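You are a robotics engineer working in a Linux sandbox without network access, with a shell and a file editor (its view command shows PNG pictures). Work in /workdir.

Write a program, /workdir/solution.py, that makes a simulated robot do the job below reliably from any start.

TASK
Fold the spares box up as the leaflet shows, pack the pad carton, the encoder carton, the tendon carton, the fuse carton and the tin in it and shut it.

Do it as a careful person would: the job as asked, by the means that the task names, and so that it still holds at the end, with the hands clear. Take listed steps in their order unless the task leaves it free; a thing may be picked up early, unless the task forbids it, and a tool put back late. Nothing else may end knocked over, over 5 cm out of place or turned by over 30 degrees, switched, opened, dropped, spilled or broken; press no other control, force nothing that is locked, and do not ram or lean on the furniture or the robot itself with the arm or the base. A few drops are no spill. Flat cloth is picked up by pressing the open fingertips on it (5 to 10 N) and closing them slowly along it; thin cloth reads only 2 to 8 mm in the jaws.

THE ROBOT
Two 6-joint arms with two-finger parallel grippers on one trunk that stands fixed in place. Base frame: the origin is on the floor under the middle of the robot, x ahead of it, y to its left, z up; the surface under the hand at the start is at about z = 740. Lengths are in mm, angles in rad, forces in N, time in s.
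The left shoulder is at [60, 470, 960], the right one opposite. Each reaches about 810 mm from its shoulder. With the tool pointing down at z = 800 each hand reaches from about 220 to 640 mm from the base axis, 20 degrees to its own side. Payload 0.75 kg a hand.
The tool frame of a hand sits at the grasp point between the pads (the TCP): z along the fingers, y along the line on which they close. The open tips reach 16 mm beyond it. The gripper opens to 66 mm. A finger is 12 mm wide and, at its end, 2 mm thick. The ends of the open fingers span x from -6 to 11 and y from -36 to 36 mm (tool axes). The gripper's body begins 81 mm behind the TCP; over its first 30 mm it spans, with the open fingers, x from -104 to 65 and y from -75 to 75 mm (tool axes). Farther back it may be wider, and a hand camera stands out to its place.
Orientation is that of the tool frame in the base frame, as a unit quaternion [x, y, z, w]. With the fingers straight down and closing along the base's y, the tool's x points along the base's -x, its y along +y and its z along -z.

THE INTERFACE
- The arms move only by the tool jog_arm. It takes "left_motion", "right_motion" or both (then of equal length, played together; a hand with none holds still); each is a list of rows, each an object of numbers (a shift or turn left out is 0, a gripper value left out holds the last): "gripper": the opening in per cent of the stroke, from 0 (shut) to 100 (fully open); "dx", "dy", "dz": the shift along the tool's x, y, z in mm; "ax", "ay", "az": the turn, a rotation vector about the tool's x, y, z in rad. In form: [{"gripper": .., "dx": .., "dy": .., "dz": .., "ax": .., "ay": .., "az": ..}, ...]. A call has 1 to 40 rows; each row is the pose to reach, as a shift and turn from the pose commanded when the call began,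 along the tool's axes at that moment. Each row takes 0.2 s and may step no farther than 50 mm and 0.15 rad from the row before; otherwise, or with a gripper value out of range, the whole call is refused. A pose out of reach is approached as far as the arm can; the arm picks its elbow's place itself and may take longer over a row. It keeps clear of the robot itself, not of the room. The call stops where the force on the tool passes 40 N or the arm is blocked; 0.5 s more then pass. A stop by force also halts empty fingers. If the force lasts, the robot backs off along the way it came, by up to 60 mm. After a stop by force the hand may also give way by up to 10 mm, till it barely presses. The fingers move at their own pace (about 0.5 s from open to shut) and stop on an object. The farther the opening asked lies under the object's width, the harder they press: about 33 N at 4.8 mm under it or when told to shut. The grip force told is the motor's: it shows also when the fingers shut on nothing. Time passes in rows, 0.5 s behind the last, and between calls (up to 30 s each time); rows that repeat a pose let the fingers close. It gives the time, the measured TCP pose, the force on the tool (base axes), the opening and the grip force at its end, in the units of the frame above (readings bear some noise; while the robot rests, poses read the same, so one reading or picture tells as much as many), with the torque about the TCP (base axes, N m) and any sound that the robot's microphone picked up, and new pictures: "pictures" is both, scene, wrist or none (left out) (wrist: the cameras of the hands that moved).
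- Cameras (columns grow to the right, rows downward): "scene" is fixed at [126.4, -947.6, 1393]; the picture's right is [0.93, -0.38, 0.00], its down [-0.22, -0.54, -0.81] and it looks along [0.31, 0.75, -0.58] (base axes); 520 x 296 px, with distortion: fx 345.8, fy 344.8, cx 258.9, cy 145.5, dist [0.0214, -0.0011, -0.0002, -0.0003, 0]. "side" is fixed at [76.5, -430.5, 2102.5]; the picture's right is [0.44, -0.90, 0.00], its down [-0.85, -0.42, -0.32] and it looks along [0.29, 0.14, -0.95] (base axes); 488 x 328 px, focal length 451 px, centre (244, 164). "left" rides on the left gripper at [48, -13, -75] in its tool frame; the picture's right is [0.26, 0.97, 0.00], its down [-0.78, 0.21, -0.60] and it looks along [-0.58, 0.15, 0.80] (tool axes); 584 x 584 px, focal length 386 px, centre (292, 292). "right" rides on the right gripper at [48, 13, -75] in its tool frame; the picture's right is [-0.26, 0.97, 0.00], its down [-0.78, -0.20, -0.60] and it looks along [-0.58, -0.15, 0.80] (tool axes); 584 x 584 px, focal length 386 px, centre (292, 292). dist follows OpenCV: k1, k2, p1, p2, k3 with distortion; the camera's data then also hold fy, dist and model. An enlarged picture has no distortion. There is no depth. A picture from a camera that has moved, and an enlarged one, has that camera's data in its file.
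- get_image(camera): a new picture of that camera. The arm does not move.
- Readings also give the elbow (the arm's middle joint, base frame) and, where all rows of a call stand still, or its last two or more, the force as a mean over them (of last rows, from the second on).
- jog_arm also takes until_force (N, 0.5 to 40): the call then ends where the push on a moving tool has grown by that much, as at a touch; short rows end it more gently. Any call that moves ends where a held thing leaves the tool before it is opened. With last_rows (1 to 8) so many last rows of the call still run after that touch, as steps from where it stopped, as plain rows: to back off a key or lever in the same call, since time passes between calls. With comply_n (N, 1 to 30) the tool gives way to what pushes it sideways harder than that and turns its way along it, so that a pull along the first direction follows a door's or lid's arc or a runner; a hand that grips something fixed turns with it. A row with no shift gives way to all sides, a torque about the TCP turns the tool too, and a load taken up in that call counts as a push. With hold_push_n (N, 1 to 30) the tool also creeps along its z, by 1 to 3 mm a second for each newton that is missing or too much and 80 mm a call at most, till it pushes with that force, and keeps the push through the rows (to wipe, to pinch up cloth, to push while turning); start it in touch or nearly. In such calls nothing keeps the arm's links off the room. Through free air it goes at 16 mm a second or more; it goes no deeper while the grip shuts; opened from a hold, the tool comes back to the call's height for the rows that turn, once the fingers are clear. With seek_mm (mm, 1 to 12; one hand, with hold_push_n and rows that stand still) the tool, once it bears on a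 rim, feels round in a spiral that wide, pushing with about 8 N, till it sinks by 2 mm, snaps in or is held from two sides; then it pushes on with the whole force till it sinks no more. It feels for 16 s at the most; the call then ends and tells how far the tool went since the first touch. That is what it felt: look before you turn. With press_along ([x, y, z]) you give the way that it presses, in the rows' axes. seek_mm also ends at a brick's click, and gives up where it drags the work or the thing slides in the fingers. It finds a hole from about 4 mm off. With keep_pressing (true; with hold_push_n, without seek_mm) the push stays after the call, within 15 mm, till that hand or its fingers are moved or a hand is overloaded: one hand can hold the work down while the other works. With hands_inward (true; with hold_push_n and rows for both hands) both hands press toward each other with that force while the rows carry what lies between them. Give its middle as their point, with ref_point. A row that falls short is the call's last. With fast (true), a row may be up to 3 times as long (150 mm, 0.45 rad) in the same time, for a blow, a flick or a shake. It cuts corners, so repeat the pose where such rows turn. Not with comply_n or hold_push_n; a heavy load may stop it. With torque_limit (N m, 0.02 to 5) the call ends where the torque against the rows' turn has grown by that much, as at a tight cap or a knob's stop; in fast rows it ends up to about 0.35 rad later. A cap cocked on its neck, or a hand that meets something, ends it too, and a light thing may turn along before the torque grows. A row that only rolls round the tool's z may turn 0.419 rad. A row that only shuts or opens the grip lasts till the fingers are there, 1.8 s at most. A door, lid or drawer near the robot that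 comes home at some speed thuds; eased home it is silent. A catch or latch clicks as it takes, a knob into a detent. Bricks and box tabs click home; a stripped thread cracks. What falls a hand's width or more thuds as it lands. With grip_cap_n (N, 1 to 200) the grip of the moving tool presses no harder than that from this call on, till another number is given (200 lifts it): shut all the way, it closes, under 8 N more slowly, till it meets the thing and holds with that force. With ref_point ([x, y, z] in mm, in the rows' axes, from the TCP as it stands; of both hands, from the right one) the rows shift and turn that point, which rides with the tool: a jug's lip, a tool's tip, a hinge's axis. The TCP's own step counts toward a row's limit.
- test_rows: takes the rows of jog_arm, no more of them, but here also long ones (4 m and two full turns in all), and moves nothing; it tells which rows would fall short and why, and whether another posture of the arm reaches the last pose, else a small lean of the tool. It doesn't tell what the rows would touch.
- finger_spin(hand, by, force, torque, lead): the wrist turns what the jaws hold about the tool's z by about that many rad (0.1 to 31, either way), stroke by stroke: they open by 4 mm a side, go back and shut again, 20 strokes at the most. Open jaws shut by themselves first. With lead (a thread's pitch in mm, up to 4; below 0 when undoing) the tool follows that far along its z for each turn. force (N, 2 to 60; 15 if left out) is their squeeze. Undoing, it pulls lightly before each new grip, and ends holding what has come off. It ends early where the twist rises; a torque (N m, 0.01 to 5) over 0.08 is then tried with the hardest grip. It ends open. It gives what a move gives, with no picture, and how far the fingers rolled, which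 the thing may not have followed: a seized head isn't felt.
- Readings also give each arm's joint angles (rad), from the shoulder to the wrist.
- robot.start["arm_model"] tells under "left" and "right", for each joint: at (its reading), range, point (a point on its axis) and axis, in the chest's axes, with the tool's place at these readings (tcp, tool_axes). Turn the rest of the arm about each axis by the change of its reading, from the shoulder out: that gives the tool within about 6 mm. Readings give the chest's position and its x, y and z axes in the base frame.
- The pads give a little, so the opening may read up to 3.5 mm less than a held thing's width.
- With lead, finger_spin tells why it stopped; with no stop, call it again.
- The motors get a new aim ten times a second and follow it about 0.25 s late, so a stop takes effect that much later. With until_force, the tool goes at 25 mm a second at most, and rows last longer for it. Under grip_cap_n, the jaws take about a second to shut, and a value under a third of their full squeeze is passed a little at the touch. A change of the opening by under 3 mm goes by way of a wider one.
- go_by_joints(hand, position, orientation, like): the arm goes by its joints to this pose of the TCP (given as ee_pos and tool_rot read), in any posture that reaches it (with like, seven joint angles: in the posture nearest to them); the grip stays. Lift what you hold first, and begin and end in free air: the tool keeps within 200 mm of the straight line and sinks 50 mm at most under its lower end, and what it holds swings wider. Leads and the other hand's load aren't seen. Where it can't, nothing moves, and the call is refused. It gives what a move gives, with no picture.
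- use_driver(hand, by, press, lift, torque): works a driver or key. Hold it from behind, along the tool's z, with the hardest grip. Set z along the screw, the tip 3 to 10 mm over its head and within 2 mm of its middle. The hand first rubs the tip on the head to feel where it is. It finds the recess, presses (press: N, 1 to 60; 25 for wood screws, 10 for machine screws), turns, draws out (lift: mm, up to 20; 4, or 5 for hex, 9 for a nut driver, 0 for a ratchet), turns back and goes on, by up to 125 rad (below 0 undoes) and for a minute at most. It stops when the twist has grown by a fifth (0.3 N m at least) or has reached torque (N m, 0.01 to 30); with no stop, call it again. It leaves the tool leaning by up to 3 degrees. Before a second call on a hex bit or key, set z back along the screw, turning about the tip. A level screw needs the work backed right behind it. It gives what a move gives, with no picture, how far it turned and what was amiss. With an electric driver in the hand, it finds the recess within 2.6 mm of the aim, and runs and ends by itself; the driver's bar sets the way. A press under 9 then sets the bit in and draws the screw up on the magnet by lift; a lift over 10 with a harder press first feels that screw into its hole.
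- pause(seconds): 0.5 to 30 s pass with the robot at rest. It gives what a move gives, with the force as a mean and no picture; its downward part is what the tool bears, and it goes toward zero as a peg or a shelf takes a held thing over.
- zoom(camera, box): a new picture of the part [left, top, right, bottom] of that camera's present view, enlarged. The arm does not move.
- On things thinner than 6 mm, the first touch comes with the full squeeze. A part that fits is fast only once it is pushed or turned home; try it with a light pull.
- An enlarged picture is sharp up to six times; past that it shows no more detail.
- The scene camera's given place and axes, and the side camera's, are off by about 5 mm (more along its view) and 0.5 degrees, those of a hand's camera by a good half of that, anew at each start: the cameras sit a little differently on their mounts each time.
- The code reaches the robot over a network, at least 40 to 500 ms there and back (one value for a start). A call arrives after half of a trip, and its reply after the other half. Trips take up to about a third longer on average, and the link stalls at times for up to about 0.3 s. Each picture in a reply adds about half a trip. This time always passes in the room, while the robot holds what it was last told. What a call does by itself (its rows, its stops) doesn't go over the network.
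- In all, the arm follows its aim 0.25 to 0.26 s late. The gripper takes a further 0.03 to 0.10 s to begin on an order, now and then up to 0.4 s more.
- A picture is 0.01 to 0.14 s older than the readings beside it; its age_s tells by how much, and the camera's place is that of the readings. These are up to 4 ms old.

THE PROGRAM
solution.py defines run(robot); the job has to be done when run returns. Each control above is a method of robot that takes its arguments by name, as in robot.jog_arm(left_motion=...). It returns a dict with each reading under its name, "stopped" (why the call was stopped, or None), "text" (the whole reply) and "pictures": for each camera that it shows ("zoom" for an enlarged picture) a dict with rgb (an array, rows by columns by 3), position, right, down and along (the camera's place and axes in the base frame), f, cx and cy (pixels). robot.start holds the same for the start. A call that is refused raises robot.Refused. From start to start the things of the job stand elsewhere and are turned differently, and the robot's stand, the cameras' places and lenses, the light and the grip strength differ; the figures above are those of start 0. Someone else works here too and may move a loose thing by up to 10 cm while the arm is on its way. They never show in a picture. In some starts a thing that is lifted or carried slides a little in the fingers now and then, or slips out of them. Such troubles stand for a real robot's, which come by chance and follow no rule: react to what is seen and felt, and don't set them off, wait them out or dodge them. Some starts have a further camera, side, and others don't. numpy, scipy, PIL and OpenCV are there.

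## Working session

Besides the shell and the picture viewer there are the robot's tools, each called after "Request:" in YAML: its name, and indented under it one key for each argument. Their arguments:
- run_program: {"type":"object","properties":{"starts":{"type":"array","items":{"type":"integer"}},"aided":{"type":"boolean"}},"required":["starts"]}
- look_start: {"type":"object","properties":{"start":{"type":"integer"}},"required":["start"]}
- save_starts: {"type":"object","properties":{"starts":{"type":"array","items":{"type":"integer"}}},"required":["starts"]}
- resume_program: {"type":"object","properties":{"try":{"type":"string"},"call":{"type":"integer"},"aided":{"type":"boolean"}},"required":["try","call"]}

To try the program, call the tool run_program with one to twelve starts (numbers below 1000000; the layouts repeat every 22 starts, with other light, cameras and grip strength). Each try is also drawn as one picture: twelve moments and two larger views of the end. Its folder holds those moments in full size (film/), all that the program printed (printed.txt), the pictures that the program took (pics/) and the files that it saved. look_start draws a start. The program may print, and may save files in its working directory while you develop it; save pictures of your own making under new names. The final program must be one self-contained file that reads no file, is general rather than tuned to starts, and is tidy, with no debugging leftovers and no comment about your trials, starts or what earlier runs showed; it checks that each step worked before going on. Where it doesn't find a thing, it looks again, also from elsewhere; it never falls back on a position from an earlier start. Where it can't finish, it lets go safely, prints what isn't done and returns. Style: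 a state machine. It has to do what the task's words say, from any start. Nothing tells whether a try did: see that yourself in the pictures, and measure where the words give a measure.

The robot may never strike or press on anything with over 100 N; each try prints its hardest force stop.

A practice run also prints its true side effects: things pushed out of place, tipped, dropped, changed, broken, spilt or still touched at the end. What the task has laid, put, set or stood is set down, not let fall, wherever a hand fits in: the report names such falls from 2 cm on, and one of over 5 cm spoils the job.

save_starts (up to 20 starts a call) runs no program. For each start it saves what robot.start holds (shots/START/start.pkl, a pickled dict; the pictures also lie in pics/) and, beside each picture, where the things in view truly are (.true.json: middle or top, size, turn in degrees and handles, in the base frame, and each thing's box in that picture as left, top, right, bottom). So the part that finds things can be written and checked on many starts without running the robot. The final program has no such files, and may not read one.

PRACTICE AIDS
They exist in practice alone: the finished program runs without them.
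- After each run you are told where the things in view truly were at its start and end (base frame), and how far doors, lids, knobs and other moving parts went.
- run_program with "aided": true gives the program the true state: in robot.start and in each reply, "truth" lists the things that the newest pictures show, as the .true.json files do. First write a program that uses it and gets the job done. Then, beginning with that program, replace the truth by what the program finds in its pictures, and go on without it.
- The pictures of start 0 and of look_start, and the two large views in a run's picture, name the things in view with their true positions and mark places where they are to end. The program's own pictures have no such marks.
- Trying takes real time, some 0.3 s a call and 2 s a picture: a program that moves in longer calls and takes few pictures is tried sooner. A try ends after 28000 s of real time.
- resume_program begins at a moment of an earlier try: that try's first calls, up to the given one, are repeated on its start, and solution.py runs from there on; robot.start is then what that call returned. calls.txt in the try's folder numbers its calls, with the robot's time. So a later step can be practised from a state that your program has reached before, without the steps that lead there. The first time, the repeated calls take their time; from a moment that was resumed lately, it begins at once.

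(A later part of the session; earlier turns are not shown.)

```bash
cd /workdir; cat src/f_rig.py src/i_job.py
```

```text
# ---------------------------------------------------------------- hands and eyes together

DETOURS = sorted(itertools.product((0, 0.25, 0.5), (0, 0.05, 0.1, 0.2, 0.35)), key=lambda d: d[0] + d[1])
WANTED = np.r_[[1, 1, 0.005], [0.025] * 14, [0.001] * 12, [0.5, 0.5, 0.5, 0.001, 0.001, 0.001] * 3]
MISMATCH = 1500.0               # mm² of a picture that may disagree with the box's model


def cramp(room, wanted=15):
    """The cost of having less room than wanted."""
    return (max(wanted - room, 0) / 5) ** 2


class Rig(Hands):
    """The hands with their cameras, and what these have told of the table and the things on it."""

    def __init__(self, robot):
        super().__init__(robot)
        self.tracker, self.table, self.items = Tracker(), Table(), make_items()
        self.random = np.random.default_rng(0)
        self.table_tones = {name: np.zeros((0, 3)) for name in ("left", "right", "scene")}
        self.cameras = {arm.name: View(robot.start["pictures"][arm.name], arm) for arm in (self.left, self.right)}

    def angle(self, crease):
        return self.tracker.angles[crease]

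    # ---- travel

    def obstacles(self, arm, but=None, planning=False):
        """Points of all that stands up from the table, and of the other hand unless that can make way."""
        other = self.other(arm)
        points = [self.tracker.placed(*SURFACE), self.table.leaflet(), self.table.clutter]
        points += [item.points() for item in self.items if item.place is not None and item is not but]
        if other.busy or not planning:
            points.append(carry(other.pose, block_points(hand_blocks(other.width), 4)))
        points = np.vstack(points)
        return points[points[:, 2] > TABLE + 7]

    def fly(self, arm, there, opening=None, margin=18.0):
        """Sweeps by the joints to a pose, on the least detour that keeps clear of everything."""
        opening = arm.opening if opening is None else opening
        start, end = arm.goal, arm.solve(there)
        blocks, obstacles = hand_blocks(max(opening, arm.width), arm.load), self.obstacles(arm)
        routes = []
        for swing, rise in DETOURS:
            detour = vec(-swing, -rise, 0, 0, 0, 0)
            corners = [start, start + detour, end + detour, end] if detour.any() else [start, end]
            path = [q for a, b in zip(corners, corners[1:]) for q in arm.sweep(a, b)]
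            hands = [arm.fk(start)] + [arm.fk(a + (b - a) * k) for a, b in zip([start] + path, path) for k in (0.5, 1)]
            room = np.array([clearance(hand, blocks, obstacles) for hand in hands])
            way = np.cumsum([0] + [np.dot(apart(a, b), (1, 60)) for a, b in zip(hands, hands[1:])])
            wanted = np.minimum(margin, np.minimum(room[0] + 0.15 * way, room[-1] + 0.15 * (way[-1] - way)) - 2)
            if np.all(np.array(path) - arm.zero > arm.limits[:, 0]):
                routes.append(((room - wanted).min(), path))
                if routes[-1][0] >= 0:
                    break
        spare, path = max(routes, key=lambda route: route[0])
        if spare < 3 - margin:
            raise Trouble(f"the {arm.name} hand has no free way")
        self.play(arm, [(q, opening, np.zeros(6)) for q in path])

    def rest(self, arm, **options):
        """Takes a hand to where it waits, high up on its own side."""
        there = hand_pose((330, 400 * np.sign(arm.shoulder[1]), 960), -Z, Y)
        if apart(there, arm.aimed)[0] > 20:
            self.fly(arm, there, **options)

    def make_way(self, arm):
        if not self.other(arm).busy:
            self.rest(self.other(arm))

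    # ---- looking

    def view(self, arm=None, picture=None):
        """A new picture from a hand's camera or the scene's; the first ones teach the table's colour."""
        camera = arm.name if arm else "scene"
        view = View(picture or self.call("get_image", camera=camera)["pictures"][camera], arm)
        self.tracker.aim(view)
        if len(self.table_tones[camera]) < 3000:
            samples = view.tones_at(Table.GRID, cv2.erode(self.table.bare * np.uint8(1), kernel(5)) > 0) if arm else []
            if len(samples) < 100:
                samples = view.tones_at(level_grid((435, -100), (185, 300), 6))
            self.table_tones[camera] = np.vstack([self.table_tones[camera], samples])
        if not len(self.table_tones[camera]):
            raise Trouble(f"the {camera} camera shows no table")
        view.balance(self.table_tones[camera])
        return view

    def fit(self, views, search=True):
        """Corrects the tracker by the views; tells whether they then agree with it."""
        self.tracker.fit(views, search)
        for arm in (self.left, self.right):
            zero = self.tracker.x[Tracker.ZERO[arm.name]].copy()
            arm.goal, arm.zero = arm.goal + zero - arm.zero, zero
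        return all(self.tracker.mismatch(view) < MISMATCH for view in views if view.arm)

    def look(self, arm):
        """Corrects the tracker by a picture from where the hand is."""
        view, before = self.view(arm), copy.deepcopy(self.tracker.__dict__)
        if not self.fit([view]):
            self.tracker.__dict__ = before
            raise Trouble("the box does not look as it should")
        return view

    def viewpoints(self, arm, targets, count, distances=(180, 320)):
        """Joint vectors, well clear of everything, from which the hand's camera looks at some of the targets."""
        blocks, obstacles, found = hand_blocks(STROKE), self.obstacles(arm), []
        for _ in range(6000):
            along = unit(vec(*self.random.uniform(-0.9, 0.9, 2), -1))
            hand = hand_pose((0, 0, 0), along, rot(Z * self.random.uniform(-np.pi, np.pi)) @ Y)
            camera = hand @ self.cameras[arm.name].mount
            sight = camera[:3, :3] @ unit(vec(0, -0.25, 1))
            hand[:3, 3] = self.random.choice(targets) - sight * self.random.uniform(*distances) - camera[:3, 3]
            q = arm.ik(hand, margin=0.2) if sight[2] < -0.55 and hand[0, 3] > 240 else None
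            if q is not None and abs(q[3]) < 1.2 and abs(q[5]) < 2.5 and clearance(hand, blocks, obstacles) > 45:
                found.append(q)
                if len(found) == count:
                    break
        return sorted(found, key=lambda q: len(arm.sweep(arm.goal, q)))

    def vantage(self, arm, candidates, toll):
        """Goes to that candidate from which a picture tells most, less a toll for each row of the way."""
        model, known, costs = copy.copy(self.cameras[arm.name]), np.linalg.inv(self.tracker.cov), []
        for q in candidates:
            model.motors = q - arm.zero
            left = np.linalg.inv(known + self.tracker.promise(model))[:len(WANTED), :len(WANTED)]
            costs.append(np.linalg.slogdet(np.eye(len(WANTED)) + left / np.outer(WANTED, WANTED))[1]
                         + toll * len(arm.sweep(arm.goal, q)))
        if not costs:
            raise Trouble(f"the {arm.name} hand finds no place to look from")
        q = candidates.pop(np.argmin(costs))
        if q is not arm.goal:
            self.fly(arm, arm.fk(q), margin=25)

    def doubtful(self):
        """Points of the panels whose creases are least known."""
        doubt = self.tracker.spread[Tracker.ANGLES]
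        flat, _, panels = EDGES
        chosen = CARRIES[doubt > 0.5 * doubt.max()].any(axis=0)[panels]
        return self.tracker.placed(flat[chosen], panels[chosen])

    def inspect(self, arm):
        """Looks at the box from such places that its place and its creases become known."""
        self.make_way(arm)
        for _ in range(3):
            self.vantage(arm, [arm.goal] + self.viewpoints(arm, self.doubtful(), 90)[:24], 0.2)
            self.look(arm)
            if self.known():
                break

    def known(self):
        return np.all(self.tracker.spread[Tracker.BOX] < 2.2 * WANTED[Tracker.BOX])

    def approach(self, arm, hover, opening):
        """Goes to hover(), a pose that depends on where the box is, and looks from there."""
        for _ in range(3):
            there = hover()
            self.fly(arm, there, opening)
            self.tracker.loosen(3)
            self.look(arm)
            if apart(there, hover())[0] < 8:
                return
        raise Trouble("the box keeps moving")

    def calibrate(self):
        """Finds the flat blank, and by it the joints' zeros and the cameras' mounts; gives the views."""
        views = [self.view(picture=self.robot.start["pictures"]["scene"])] if self.left.told is None else []
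        for arm in (self.right, self.left):
            self.rest(arm, margin=60)
        views.append(self.view())
        tracker = self.tracker
        tracker.__init__()
        tracker.reset(tracker.PLACE, (400, -150, 0), (110, 130, 1.2))
        tracker.search(views)
        tracker.reset(tracker.PLACE, tracker.place, (10, 10, 0.05))
        self.fit(views, search=False)
        self.table.__init__()
        for view in views:
            self.table.note(view, tracker.box)
        for arm in (self.right, self.left):
            candidates = self.viewpoints(arm, tracker.placed(*SURFACE), 60, (200, 330))
            for _ in range(6):
                self.vantage(arm, candidates, 0.05)
                views.append(self.view(arm))
                self.fit(views[-1:], search=False)
            self.rest(arm)
        self.table.__init__()
        for view in views:
            tracker.aim(view)
            self.table.note(view, tracker.box)
        if sum(tracker.mismatch(view) > MISMATCH for view in views if view.arm) > 1:
            raise Trouble("the pictures of the blank disagree")
        tracker.fix_rig()
        return views

    def survey(self):
        """Finds the box anew, wherever it has got to, from the scene's camera and both hands'."""
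        tracker = self.tracker
        for doubt in (1, 2, 3):
            before = copy.deepcopy(tracker.__dict__)
            tracker.loosen(25 * doubt, 6 * doubt)
            views = [self.view()]
            tracker.search(views)
            for arm in (self.right, self.left):
                self.make_way(arm)
                self.vantage(arm, self.viewpoints(arm, tracker.placed(*SURFACE), 30, (300, 400)), 0.05)
                views.append(self.view(arm))
            if self.fit(views) or doubt == 3:
                break
            tracker.__dict__ = before
        if not self.known():
            self.inspect(self.left if self.doubtful()[:, 1].mean() > 0 else self.right)
# ---------------------------------------------------------------- the job

class GiveUp(Exception):
    """A step has failed too often."""


class Job(Carrying):
    """The state machine. Each state checks whether its step is done and, if not, works on it; it gives the next state."""

    STEPS = {
        "get_ready": "finding the blank and the things", "fold_sides": "the side walls", "fold_ears": "the ears",
        "fold_front": "the front wall", "fold_lid_flaps": "the lid's wings and flap", "fold_back": "the back wall",
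        "pack": "the packing", "shut": "shutting the lid",
    }

    def __init__(self, robot):
        super().__init__(robot)
        self.state = "get_ready"
        self.tries = collections.Counter()

    def run(self):
        lost = False
        try:
            while self.state:
                try:
                    if lost:
                        self.recover()
                    lost = False
                    self.state = getattr(self, self.state)()
                except Trouble as trouble:
                    print(f"Trouble with {self.STEPS[self.state]}: {trouble}.")
                    self.attempt(self.state, 10)
                    lost = True
            print("The box is folded, packed and shut.")
        except GiveUp:
            steps = list(self.STEPS.values())[list(self.STEPS).index(self.state):]
            print("Not done: " + "; ".join(steps) + ".")
        try:
            self.withdraw()
        except Trouble as trouble:
            print(f"The hands could not be drawn clear: {trouble}.")

    def attempt(self, step, limit):
        self.tries[step] += 1
        if self.tries[step] > limit:
            raise GiveUp

    def withdraw(self):
        """Sets down what a hand carries, lets go of the card, and takes both hands up and away."""
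        for arm in (self.left, self.right):
            if arm.told is None:
                self.anchor(arm)
            if arm.load is not None and arm.width > 8:
                height = carry(arm.pose, arm.load)[:, 2].min() - TABLE
                with contextlib.suppress(Trouble):
                    self.move(arm, [shifted(arm.pose, -Z * height)], speed=30, free=False, until_force=12)
            arm.load = None
            if clearance(arm.pose, hand_blocks(arm.width), self.obstacles(arm)) < 30:
                here = arm.pose
                self.follow(arm, [(here, min(STROKE, arm.width + 35 * (arm.width > 0.7)))] * 3, grip_cap_n=200)
                for way in (Z * 40 - here[:3, 2] * 85, -here[:3, 2] * 80, Z * 50):
                    if arm.ik(shifted(here, way)) is not None:
                        self.move(arm, [shifted(here, way)], speed=70)
                        break
            arm.busy = False
        for arm in (self.left, self.right):
            self.rest(arm, margin=40)

    def recover(self):
        self.withdraw()
        if self.state != "get_ready":
            self.survey()

    # ---- where the box is worked on

    def station(self, work):
        """The place at which the arms reach all they need to, and the fingers find the table beside the blank."""
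        least, front = {"near side": (385, 152), "tray": (360, 100), "lid": (374, 142)}[work]
        return vec(max(least, self.table.front + front), min(-42, self.table.end - 228), 0)

    def misplaced(self, station):
        off = self.tracker.place - station
        return not (-12 < off[0] < 20 and -22 < off[1] < 16 and abs(off[2]) < 0.16)

    def zone(self, station):
        """The cells that the blank and the fingers beside it need, here, at the stations and on the way."""
        boxes = [blend(self.tracker.box, on_table(station), share) for share in np.linspace(0, 1, 9)]
        stations = [on_table(self.station(work)) for work in ("tray", "lid")]
        apron = [carry(box, [(-30, 190, 0), (30, 190, 0), (20, 228, 0), (-20, 228, 0)]) for box in stations]
        return self.table.footprint(boxes + stations) | self.table.paint(apron)

    def find_items(self):
        for item in self.items:
            if item.place is None:
                self.attempt(("search", item.name), 6)
                self.release()
                self.search(item)

    def clear_table(self, station):
        """Sets aside one thing that is in the way; tells whether there was one."""
        self.find_items()
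        zone = self.zone(station)
        near = cv2.dilate(zone, kernel(5))
        blocking = [item for item in self.items if not item.packed and near[self.table.cells(item.points())].any()]
        for item in sorted(blocking, key=lambda item: (self.grasps(item) + [(np.inf,)])[0][0]):
            for margin in (13, 9):
                plan = self.park_plan(item, cv2.dilate(zone, kernel(margin)))
                if plan:
                    self.attempt(("park", item.name), 8)
                    self.release()
                    self.transfer(*plan[1:], False)
                    return True
        return False

    def bring(self, station):
        """Does one move toward having the box at the station; tells whether one was needed."""
        if self.clear_table(station):
            return True
        if not self.misplaced(station) or self.tries[self.state, "slide"] > 3:
            return False
        self.tries[self.state, "slide"] += 1
        self.release()
        self.inspect(self.slide(station))
        return True

    def release(self):
        for arm in (self.left, self.right):
            self.unhold(arm)

    def crease(self, name, least, stand, overfold=None):
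        """Does one move toward a panel resting at `least` degrees; tells whether one was needed."""
        angle = self.angle(name)
        if angle >= least - 2.5 * self.tries[name, "over"]:
            return False
        self.attempt(name, 10)
        if angle < 30:
            arm = self.tip_up([name])
        elif angle < 57 or not overfold:
            arm = self.stand(name, stand)
        else:
            arm = self.overfold(name, overfold)
            self.tries[name, "over"] += 1
        self.inspect(arm)
        return True

    # ---- the states

    def get_ready(self):
        views = self.calibrate()
        for item in self.items:
            self.spot(item, views)
        return "fold_sides"

    def fold_sides(self):
        station = self.station("near side" if self.angle(("side", -1)) < 40 else "tray")
        if max(map(self.angle, SIDES)) < 40:
            if self.clear_table(station):
                return self.state
            if max(map(self.angle, SIDES)) > 5:
                self.crease(max(SIDES, key=self.angle), 40, 135)
            else:
                self.attempt("first side", 6)
                self.inspect(self.tip_up(SIDES))
            return self.state
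        if self.bring(station) or any(self.crease(side, 81, 135, 148) for side in SIDES):
            return self.state
        return "fold_ears"

    def fold_ears(self):
        ears = [ear for ear in EARS if self.angle(ear) < 78 - 4 * self.tries[ear]]
        if not ears:
            self.unhold(self.right)
            return "fold_front"
        if self.bring(self.station("tray")):
            return self.state
        arm, helper = (self.left, self.right) if ears[0][2] > 0 else (self.right, self.left)
        self.unhold(arm)
        if not helper.busy:
            self.hold(helper, -122 * ears[0][2], 20, 7)
        self.attempt(ears[0], 4)
        self.fold_ear(arm, ears[0])
        self.inspect(arm)
        return self.state

    def fold_front(self):
        if self.angle("front") > 85 and self.angle("rim") + self.angle("inner") > 168:
            self.tracker.lock(TRAY)
            return "fold_lid_flaps"
        if self.bring(self.station("tray")):
            return self.state
        if self.angle("front") < 20 and self.angle("inner") < 17:
            self.attempt("inner", 6)
            self.tip_up(["inner"], [self.left])
        else:
            self.attempt("front", 7)
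            if not self.right.busy:
                self.hold(self.right, -38, 16, 8)
            if self.angle("front") < 20:
                self.lift_front()
            else:
                self.roll_front()
        self.inspect(self.left)
        return self.state

    def fold_lid_flaps(self):
        if (self.bring(self.station("lid")) or any(self.crease(wing, 87, 120, 162) for wing in WINGS)
                or self.crease("flap", 50, 105)):
            return self.state
        return "fold_back"

    def fold_back(self):
        if self.elevation() > 14:
            return "pack"
        if not self.bring(self.station("lid")):
            self.attempt("back", 4)
            self.raise_back()
            self.inspect(self.right)
        return self.state

    def pack(self):
        waiting = [item for item in self.items if not item.packed]
        if not waiting:
            return "shut" if self.check_contents() else self.state
        self.find_items()
        fallen = [item for item in waiting if np.abs(self.in_box(item)[:, :2].mean(axis=0)).max() < 70]
        for item in fallen:
            if self.tries["pack", item.name] > 3 or not self.pack_plan(item):
                item.packed = True
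                return self.state
        zone = cv2.dilate(self.zone(self.tracker.place), kernel(7))
        for into_box, item in itertools.product((True, False), fallen or waiting):
            plan = self.pack_plan(item) if into_box else self.park_plan(item, zone)
            if plan:
                self.attempt(("pack", item.name), 8)
                self.transfer(*plan[1:], into_box)
                return self.state
        for item in waiting:
            item.place = None
        raise Trouble("no hand can take " + " or ".join("the " + item.name for item in waiting))

    def check_contents(self):
        """Looks into the box; tells whether all the things lie in it."""
        arm = self.left
        self.make_way(arm)
        self.tracker.loosen(6)
        steep = [q for q in self.viewpoints(arm, [self.tracker.box[:3, 3]], 60, (230, 300))
                 if np.linalg.norm((arm.fk(q) @ self.cameras[arm.name].mount - self.tracker.box)[:2, 3]) < 75]
        self.vantage(arm, steep, 0.2)
        view = self.look(arm)
        for item in self.items:
            item.place, quality = item.find(view, self.tracker.place[:2], 70, 2)
            if quality < 0.4:
                item.place, item.packed = None, False
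        return all(item.packed for item in self.items)

    def shut(self):
        lid, held = self.angle("back") + self.angle("lid"), self.right.busy
        if not held and lid > 177 - 1.5 * self.tries["press"]:
            return None
        if lid > 165 and (not held or self.angle("flap") > 66):
            self.attempt("press", 4)
            self.press_lid()
            self.survey()
            return self.state
        if held:
            self.attempt("tuck", 6)
            self.tuck_flap()
        elif self.elevation() < 12:
            return "fold_back"
        else:
            self.attempt("lift", 5)
            self.lift_lid()
        self.inspect(self.left)
        return self.state


def run(robot):
    Job(robot).run()
```

```bash
cd /workdir; sed -n 1,330p src/g_moves.py
```

```text
# ---------------------------------------------------------------- working the card

ROLLS = (0.0, np.pi)
HINGE = vec(-85.5, 52.3)        # (y, z) of the lid's crease when the back wall stands


class Stance:
    """How a hand stands across a crease of the blank: where along it, and which way round.

    Places are (y, z) in the crease's frame: outward from the crease, and up from the table.
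    """

    def __init__(self, tracker, crease, arm, station, roll):
        self.tracker, self.crease, self.arm, self.station, self.roll = tracker, crease, arm, station, roll

    @property
    def frame(self):
        return self.tracker.box @ crease_frame(self.crease, self.station)

    def point(self, y, z):
        return carry(self.frame, (0, y, z))

    def way(self, y, z):
        return self.frame[:3, :3] @ (0, y, z)

    def pose(self, y, z, lean=0.0, offset=0.0):
        """The hand leaning inward by `lean`, its middle `offset` outward of (y, z) along the jaws' line."""
        hand = hand_pose((0, y, z), vec(0, sind(lean), -cosd(lean)), Y)
        return self.frame @ shifted(hand, hand[:3, 1] * offset) @ turn(Z, self.roll)

    def holding(self, reach, **angles):
        """The hand shut on the panel, its tips `reach` from the crease, when the creases are at these angles."""
        _, point, way, _ = PANELS[self.crease]
        hand = hand_pose(point + way * reach + np.abs(HINGES[self.crease]) * self.station, -way, -Z)
        return folded(angles, self.tracker.box)[self.crease] @ hand @ turn(Z, self.roll)


def on_panel(name, reach, below=0.0, **angles):
    """(y, z) in the box frame of a point on the outer face of a panel on the box's middle line."""
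    _, point, way, _ = PANELS[name]
    return carry(folded(angles)[name], point + way * reach - Z * (CARD / 2 + below))[1:]


def direction(degrees):
    return vec(cosd(degrees), sind(degrees))


def slope(way):
    return np.degrees(np.arctan2(way[1], way[0]))


class Folding(Rig):
    """The moves that fold the blank. Each tells the tracker what it should have brought about."""

    def easiest(self, plans):
        """Of (choice, arm, poses, extra cost), the choice whose poses come most easily and with most room."""
        obstacles = {arm: self.obstacles(arm, planning=True) for arm in (self.left, self.right)}
        best, least = None, np.inf
        for choice, arm, poses, cost in plans:
            cost += arm.strain(poses)
            if cost < least:
                cost += cramp(min(gap(hand, BODY, obstacles[arm]) for hand in poses))
                best, least = (choice, cost) if cost < least else (best, least)
        if best is None:
            raise Trouble("no hand can reach the work")
        return best

    def stances(self, crease, arms=None):
        """The ways to stand across a crease, each with the cost of being off its middle."""
        middle, offs = {"side": (0, (18, 36, 52, 66)), "wing": (-235, (10, 20))}.get(crease[0], (0, ()))
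        for arm in arms or (self.right, self.left):
            for off, roll in itertools.product([0] + [off * sign for off in offs for sign in (1, -1)], ROLLS):
                yield Stance(self.tracker, crease, arm, middle + off, roll), (off / 25) ** 2

    def stance(self, crease, plan, arms=None):
        """The stance in which the poses plan(stance) come most easily."""
        stance = self.easiest((each, each.arm, plan(each), cost) for each, cost in self.stances(crease, arms))
        self.make_way(stance.arm)
        return stance

    def expect(self, crease, top, spread=6.0):
        """A crease that is held at an angle for some seconds springs back to a good half of it."""
        self.tracker.expect(crease, max(self.angle(crease), 0.57 * top), spread)

    # ---- holding the blank down

    def leaning(self, point, toward, lean, roll):
        """A hand at a point of the box frame, its body leaning `toward`, its jaws' line across that."""
        along = -Z * cosd(lean) - toward * sind(lean)
        return self.tracker.box @ hand_pose(vec(*point), along, np.cross(along, toward)) @ turn(Z, roll)

    def hold(self, arm, y, lean, force):
        """Pins the blank to the table with shut fingers, on its middle line."""
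        def at(lift, roll):
            return self.leaning((0, y, CARD + 5 * sind(lean) + lift), Y * np.sign(y), lean, roll)

        roll = self.easiest((roll, arm, [at(85, roll), at(0, roll)], 0) for roll in ROLLS)
        self.make_way(arm)
        self.fly(arm, at(85, roll), 0)
        self.move(arm, [at(10, roll)], speed=90)
        self.settle(arm, 2.5)
        arm.busy = True
        self.follow(arm, [(at(lift, roll), 0, -Z * force * share)
                          for lift, share in ((6, 0), (3, 0), (1, 0), (0, 0.3), (0, 0.7), (0, 1))])

    def unhold(self, arm):
        if arm.busy:
            here = arm.pose
            self.follow(arm, [(shifted(here, Z * lift), arm.opening, -Z * force) for lift, force in ((0, 3), (1, 0), (4, 0))])
            self.lift(arm, 80)
            arm.busy = False

    # ---- raising a panel

    def tip_up(self, creases, arms=None):
        """Pinches a nearly flat panel between a finger on its parent and one on the table, and tilts the hand.

        Of several panels that are alike, it takes the handiest.
        """
        width, angle = breadth(creases[0]), max(self.angle(creases[0]), 0)
        first, cap = (-3.2, 11) if angle < 4 else (0, 9)
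        inset = min(20, 62 - width * cosd(angle) - 0.087 * width * sind(angle))
        span = min(STROKE, inset + width * cosd(angle) + 0.087 * width * sind(angle) + 4)
        stance, top = self.easiest(
            ((s, top), s.arm, [s.pose(20, 78), s.pose(22, 2, first), s.pose(-inset, 4, top, 28)], cost + (44 - top) / 2)
            for crease in creases for s, cost in self.stances(crease, arms) for top in range(44, 19, -3))
        arm, crease = stance.arm, stance.crease
        self.make_way(arm)

        def pinned(tilt, opening, lift=0.0, push=0.0, pull=0.0, told=None):
            hand = stance.pose(-inset, CARD + lift + 2 * max(0, sind(tilt)), tilt, opening / 2)
            return hand, opening if told is None else told, stance.way(-pull, -push), stance.point(-inset, CARD)

        self.approach(arm, lambda: pinned(0, span, 75)[0], span)
        self.tracker.expect(crease, angle + 18, 12)
        self.move(arm, [pinned(first, span, 10)[0]])
        self.settle(arm)
        self.follow(arm, [pinned(first, span, lift, push) for lift, push in ((6, 0), (3, 0), (1.5, 0), (0.5, 3), (0.5, 6))])
        force = np.clip(6 + 29 - arm.force, 8, 14)
        self.follow(arm, [pinned(first, span - less, 0.5, force, told=span - 9) for less in (2, 4, 4)], grip_cap_n=cap)
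        force = np.clip(force + 31 - arm.force, 8, 14)
        inset = arm.width / 2 - (np.linalg.inv(stance.frame) @ arm.pose)[1, 3]
        edges = (inset, 0) + width * direction(np.arange(150.0)).T
        height = max(0, width * sind(angle) - 2)
        spans = np.sqrt(np.maximum((edges ** 2).sum(axis=1) - height ** 2, 1))
        tilts = np.r_[first + np.cumsum([0.5, 0.5, 0.7, 1, 1.5, 2]), np.arange(first + 9, top, 3), [top] * 12]
        openings = np.interp(np.r_[0, tilts], slope(edges.T) - slope((spans, height)), spans)
        openings = openings[1:] - openings[0] + arm.width
        told = min(openings[-1], np.sqrt(width ** 2 - height ** 2)) - 6
        steps = [pinned(tilt, opening, 0, force, 2.5, told) for tilt, opening in zip(tilts, openings)]
        self.follow(arm, steps[:8])
        self.follow(arm, steps[8:], grip_cap_n=7)
        held, wide = arm.width, min(STROKE, arm.width + (8 if angle < 20 else 25))
        self.follow(arm, [pinned(top, held, 0, force / 3, told=held + 4), pinned(top, held, 1, force / 6, told=held + 4),
                          pinned(top, held + 4, 3, 0), pinned(top, wide, 8, 0), pinned(0.8 * top, wide, 20, 0)])
        self.move(arm, [pinned(top / 2, STROKE, 55)[0], pinned(0, STROKE, 75)[0]], STROKE, grip_cap_n=200)
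        self.tracker.loosen(5)
        return arm

    def clamp(self, stance):
        """Shuts the jaws on a partly raised panel, which stands up in them; gives the tips' reach from the crease."""
        arm, width = stance.arm, breadth(stance.crease)

        def beside(z):
            return stance.pose(max(width * cosd(self.angle(stance.crease)), 0) + 7, z, 0, -STROKE / 2)

        self.approach(arm, lambda: beside(80), STROKE)
        start = min(self.angle(stance.crease), 85)
        depth = min(width * sind(start) - 2, 30)
        self.tracker.expect(stance.crease, max(start, 45), 20)
        self.move(arm, [beside(width * sind(start) - depth + 12)])
        self.settle(arm, 2.5)
        self.move(arm, [beside(width * sind(start) - depth + 2)], speed=30)
        steps = []
        for angle in np.r_[start, start, np.arange(start + 2, 50, 4), [a for a in (55, 62, 70, 80) if a > start], 90, 90, 90]:
            opening = max((depth * cosd(angle) + CARD) / sind(angle) - 0.087 * depth * (angle < 80), CARD)
            hand = stance.pose(width * cosd(angle) + CARD / 2, width * sind(angle) - depth + CARD, 0, -opening / 2)
            steps.append((hand, opening if angle < 80 else 0))
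        self.follow(arm, steps, grip_cap_n=200)
        self.check_card(arm)
        return width - depth

    def check_card(self, arm):
        if arm.width > 5:
            self.grip(arm, 0)
        if not 0.7 < arm.width < 5.5:
            raise Trouble(f"the {arm.name} hand has not got the card")

    def let_go(self, arm, opening=55):
        self.grip(arm, opening)
        self.lift(arm, 62)
        self.tracker.loosen(8)

    def stand(self, crease, most):
        """Takes a partly raised panel in the jaws and folds it over, to `most` degrees if the arm can."""
        def arc(stance, angles, reach=breadth(crease) - 16):
            return [stance.pose(reach * cosd(a), CARD / 2 + reach * sind(a), a - 90) for a in angles]

        stance, top = self.easiest(((s, top), s.arm, [s.pose(25, 80), s.pose(25, 4)] + arc(s, (90, top)), cost + (most - top) / 4)
                                   for s, cost in self.stances(crease) for top in range(most, 99, -10))
        self.make_way(stance.arm)
        reach = self.clamp(stance)
        self.move(stance.arm, arc(stance, np.linspace(90, top, 8), reach), spin=0.35, free=False)
        self.call("pause", seconds=3)
        self.move(stance.arm, arc(stance, np.linspace(top, 85, 8), reach), spin=0.5, free=False)
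        self.let_go(stance.arm)
        self.tracker.expect(crease, 0.57 * top, 6)
        return stance.arm

    def overfold(self, crease, top):
        """Pins the parent with one finger and pushes the raised panel far over with the other."""
        width, start, reach, force = breadth(crease), self.angle(crease), 23, 6
        inset = min(width - 5, 60 - width * cosd(start))

        def tilt_for(angle):
            return slope((inset, -2) + reach * direction(angle) + CARD / 2 * direction(angle - 90))

        def opening_for(angle, tilt):
            along, jaws, up = direction(angle), direction(tilt), direction(tilt + 90)
            root = (inset, -CARD / 2 - 2 * sind(tilt)) + CARD / 2 * direction(angle - 90)
            edge = root + width * along
            touch = root + along * (np.clip(-(root @ up) / (along @ up), 0, width) if along @ up > 0.05 else width)
            return max(edge @ jaws - 0.087 * max(0, edge @ up), touch @ jaws)

        def pinned(tilt, opening, lift=0.0, push=force, bear=0.0):
            hand = stance.pose(-inset, CARD + lift + 2 * sind(tilt), tilt, opening / 2)
            return hand, opening, -Z * (push + bear), stance.point(opening * cosd(tilt) * bear / (force + bear) - inset, CARD)

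        first = max([0] + [tilt for tilt in np.arange(0, tilt_for(100)) if opening_for(start, tilt) < 60])
        angles = np.linspace(start, top, 14)
        tilts = [first + (tilt_for(angle) - first) * min(1, i / 9) for i, angle in enumerate(angles)]
        stance = self.stance(crease, lambda s: [s.pose(-inset, 82, first, 33)] + [s.pose(-inset, 3, t, 20) for t in tilts[::3]])
        arm = stance.arm
        self.approach(arm, lambda: pinned(first, STROKE, 80)[0], STROKE)
        self.expect(crease, top)
        self.move(arm, [pinned(first, STROKE, 55)[0], pinned(first, STROKE, 10)[0]], speed=70)
        self.settle(arm, 2.5)
        landing = [pinned(first, STROKE, lift, force * share) for lift, share in ((6, 0), (3, 0), (1, 0), (0, 0.5), (0, 1))]
        there = [pinned(tilt, opening_for(a, tilt), bear=max(0, -5 * cosd(a))) for a, tilt in zip(angles, tilts)]
        back = [pinned(tilt, opening_for(a, tilt) + 1) for a, tilt in zip(angles[::-2], tilts[::-2])]
        self.follow(arm, landing + [pinned(first, 62.5)] + there + there[-1:] * 15)
        self.follow(arm, back + landing[::-1])
        self.move(arm, [pinned(first, STROKE, 80)[0]])
        self.tracker.loosen(10)
        return arm

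    def slide(self, place):
        """Draws the blank toward a place, by one of its raised sides."""
        def drawn(hand, share):
            return blend(hand, on_table(place) @ np.linalg.inv(self.tracker.box) @ hand, share)

        stance, share = self.easiest(
            ((s, share), s.arm, [s.pose(20, 80)] + [drawn(s.pose(0, 22), k * share) for k in (0, 0.5, 1)], cost + 12 * (1 - share))
            for side in SIDES if self.angle(side) > 40 for s, cost in self.stances(side) for share in (1, 0.6, 0.3))
        arm, angle = stance.arm, self.angle(stance.crease)
        self.make_way(arm)
        self.clamp(stance)
        hand = arm.aimed
        box = drawn(hand, share) @ np.linalg.inv(hand) @ self.tracker.box
        self.tracker.loosen(apart(box, self.tracker.box)[0] / 2)
        self.move(arm, [drawn(hand, share)], speed=70, spin=0.25, free=False)
        self.settle(arm, 3)
        self.tracker.reset(Tracker.PLACE, (*box[:2, 3], np.arctan2(box[1, 0], box[0, 0])), (8, 8, 0.05))
        self.let_go(arm)
        self.tracker.expect(stance.crease, max(angle, 50), 4)
        return arm

    # ---- the ears and the front wall

    def fold_ear(self, arm, ear):
        """Takes an ear from above and turns it far in, round its upright crease."""
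        _, side, end = ear
        top, start = 150, max(self.angle(ear), 0)

        def at(angle, z, out, pitch, roll):
            hand = hand_pose(((81.4 + out) * side, 127.2 * end, z), vec(0, end * sind(pitch), -cosd(pitch)), X)
            hinge = turn(Z, np.radians(angle) * side * end, vec(81.4 * side, 83.2 * end, 0))
            return self.tracker.box @ hinge @ hand @ turn(Z, roll)

        way = self.easiest((way, arm, [at(start, 85, 0, *way)] + [at(a, 32, 0, *way) for a in np.linspace(start, top, 5)],
                            abs(way[0] - 5) / 8) for way in itertools.product((5, -5, 12, -12, 20, -20), ROLLS))
        splay = 42 * cosd(self.angle(("side", side))) * cosd(start)
        self.approach(arm, lambda: at(start, 85, splay, *way), 45)
        self.tracker.expect(ear, max(start, 45), 30)
        self.move(arm, [at(start, 32, splay, *way)], speed=70)
        self.follow(arm, [(at(start, 32, splay * share, *way), opening)
                          for share, opening in ((1, 30), (0.7, 15), (0.3, 0), (0, 0), (0, 0))])
        self.check_card(arm)
        self.move(arm, [at(a, 32.5, 0, *way) for a in np.linspace(start, top, 15)], speed=50, free=False)
        self.call("pause", seconds=3)
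        self.move(arm, [at(a, 32, 0, *way) for a in np.linspace(top, 90, 5)], speed=50, free=False)
        self.let_go(arm, 25)
        self.tracker.expect(ear, 0.565 * top, 5)
        self.tracker.expect(("side", side), self.angle(("side", side)), 2)

    def lift_front(self):
        """Takes the tipped-up inner wall in the jaws, creases it, and draws the front wall upright by it."""
        arm, width, lean = self.left, breadth("inner"), 25
        stance = self.stance("inner", lambda s: [s.pose(50, 78, -lean), s.pose(40, 2, -lean), s.holding(34, inner=80),
                                                 s.holding(34, front=45, inner=40), s.holding(34, front=86, inner=5)], [arm])

        def depth():
            return min(24, (width * sind(self.angle("inner")) + 0.25) / cosd(lean))

        def opening_for(angle):
            return deep * np.tan(np.radians(90 - lean - angle)) + CARD * sind(lean + angle)

        def under(angle, opening, out=0.0, lift=0.0):
            tip = (out, lift + CARD / 2) + width * direction(angle) - deep * direction(90 - lean) + CARD / 2 * direction(-lean)
            return stance.pose(*tip, -lean, -opening / 2)

        start, deep = min(self.angle("inner"), 60), depth()
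        self.approach(arm, lambda: under(start, 40, 14, 75), 50)
        start, deep = min(self.angle("inner"), 60), depth()
        wide, out = min(STROKE, opening_for(start) + 20), deep * sind(lean) + 6
        self.tracker.expect("inner", 33, 15)
        self.move(arm, [under(start, wide, out, 14)], wide)
        self.settle(arm, 2.5)
        self.move(arm, [under(start, wide, out, 3), under(start, wide, 2, 2)], speed=30)
        openings = np.linspace(wide, opening_for(start), 4)[1:]
        self.follow(arm, [(under(start, opening, 0, -0.5), opening) for opening in openings]
                    + [(under(start, openings[-1], 0, -0.5), 0)] * 2, grip_cap_n=10)
        self.follow(arm, [(under(a, opening_for(a)), 0) for a in np.r_[np.linspace(start, 90 - lean, 10)[1:], [90 - lean] * 3]],
                    grip_cap_n=200)
        self.check_card(arm)
        self.tracker.expect("front", 40, 12)
        self.move(arm, [stance.holding(width - deep, inner=a) for a in (72, 80)], spin=0.4, free=False)
        self.move(arm, [stance.holding(width - deep, front=86 * k, inner=80 - 75 * k)
                        for k in (0.05, 0.1, 0.2, 0.3, 0.45, 0.6, 0.8, 1)], speed=30, spin=0.3, free=False)
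        self.call("pause", seconds=2)
```

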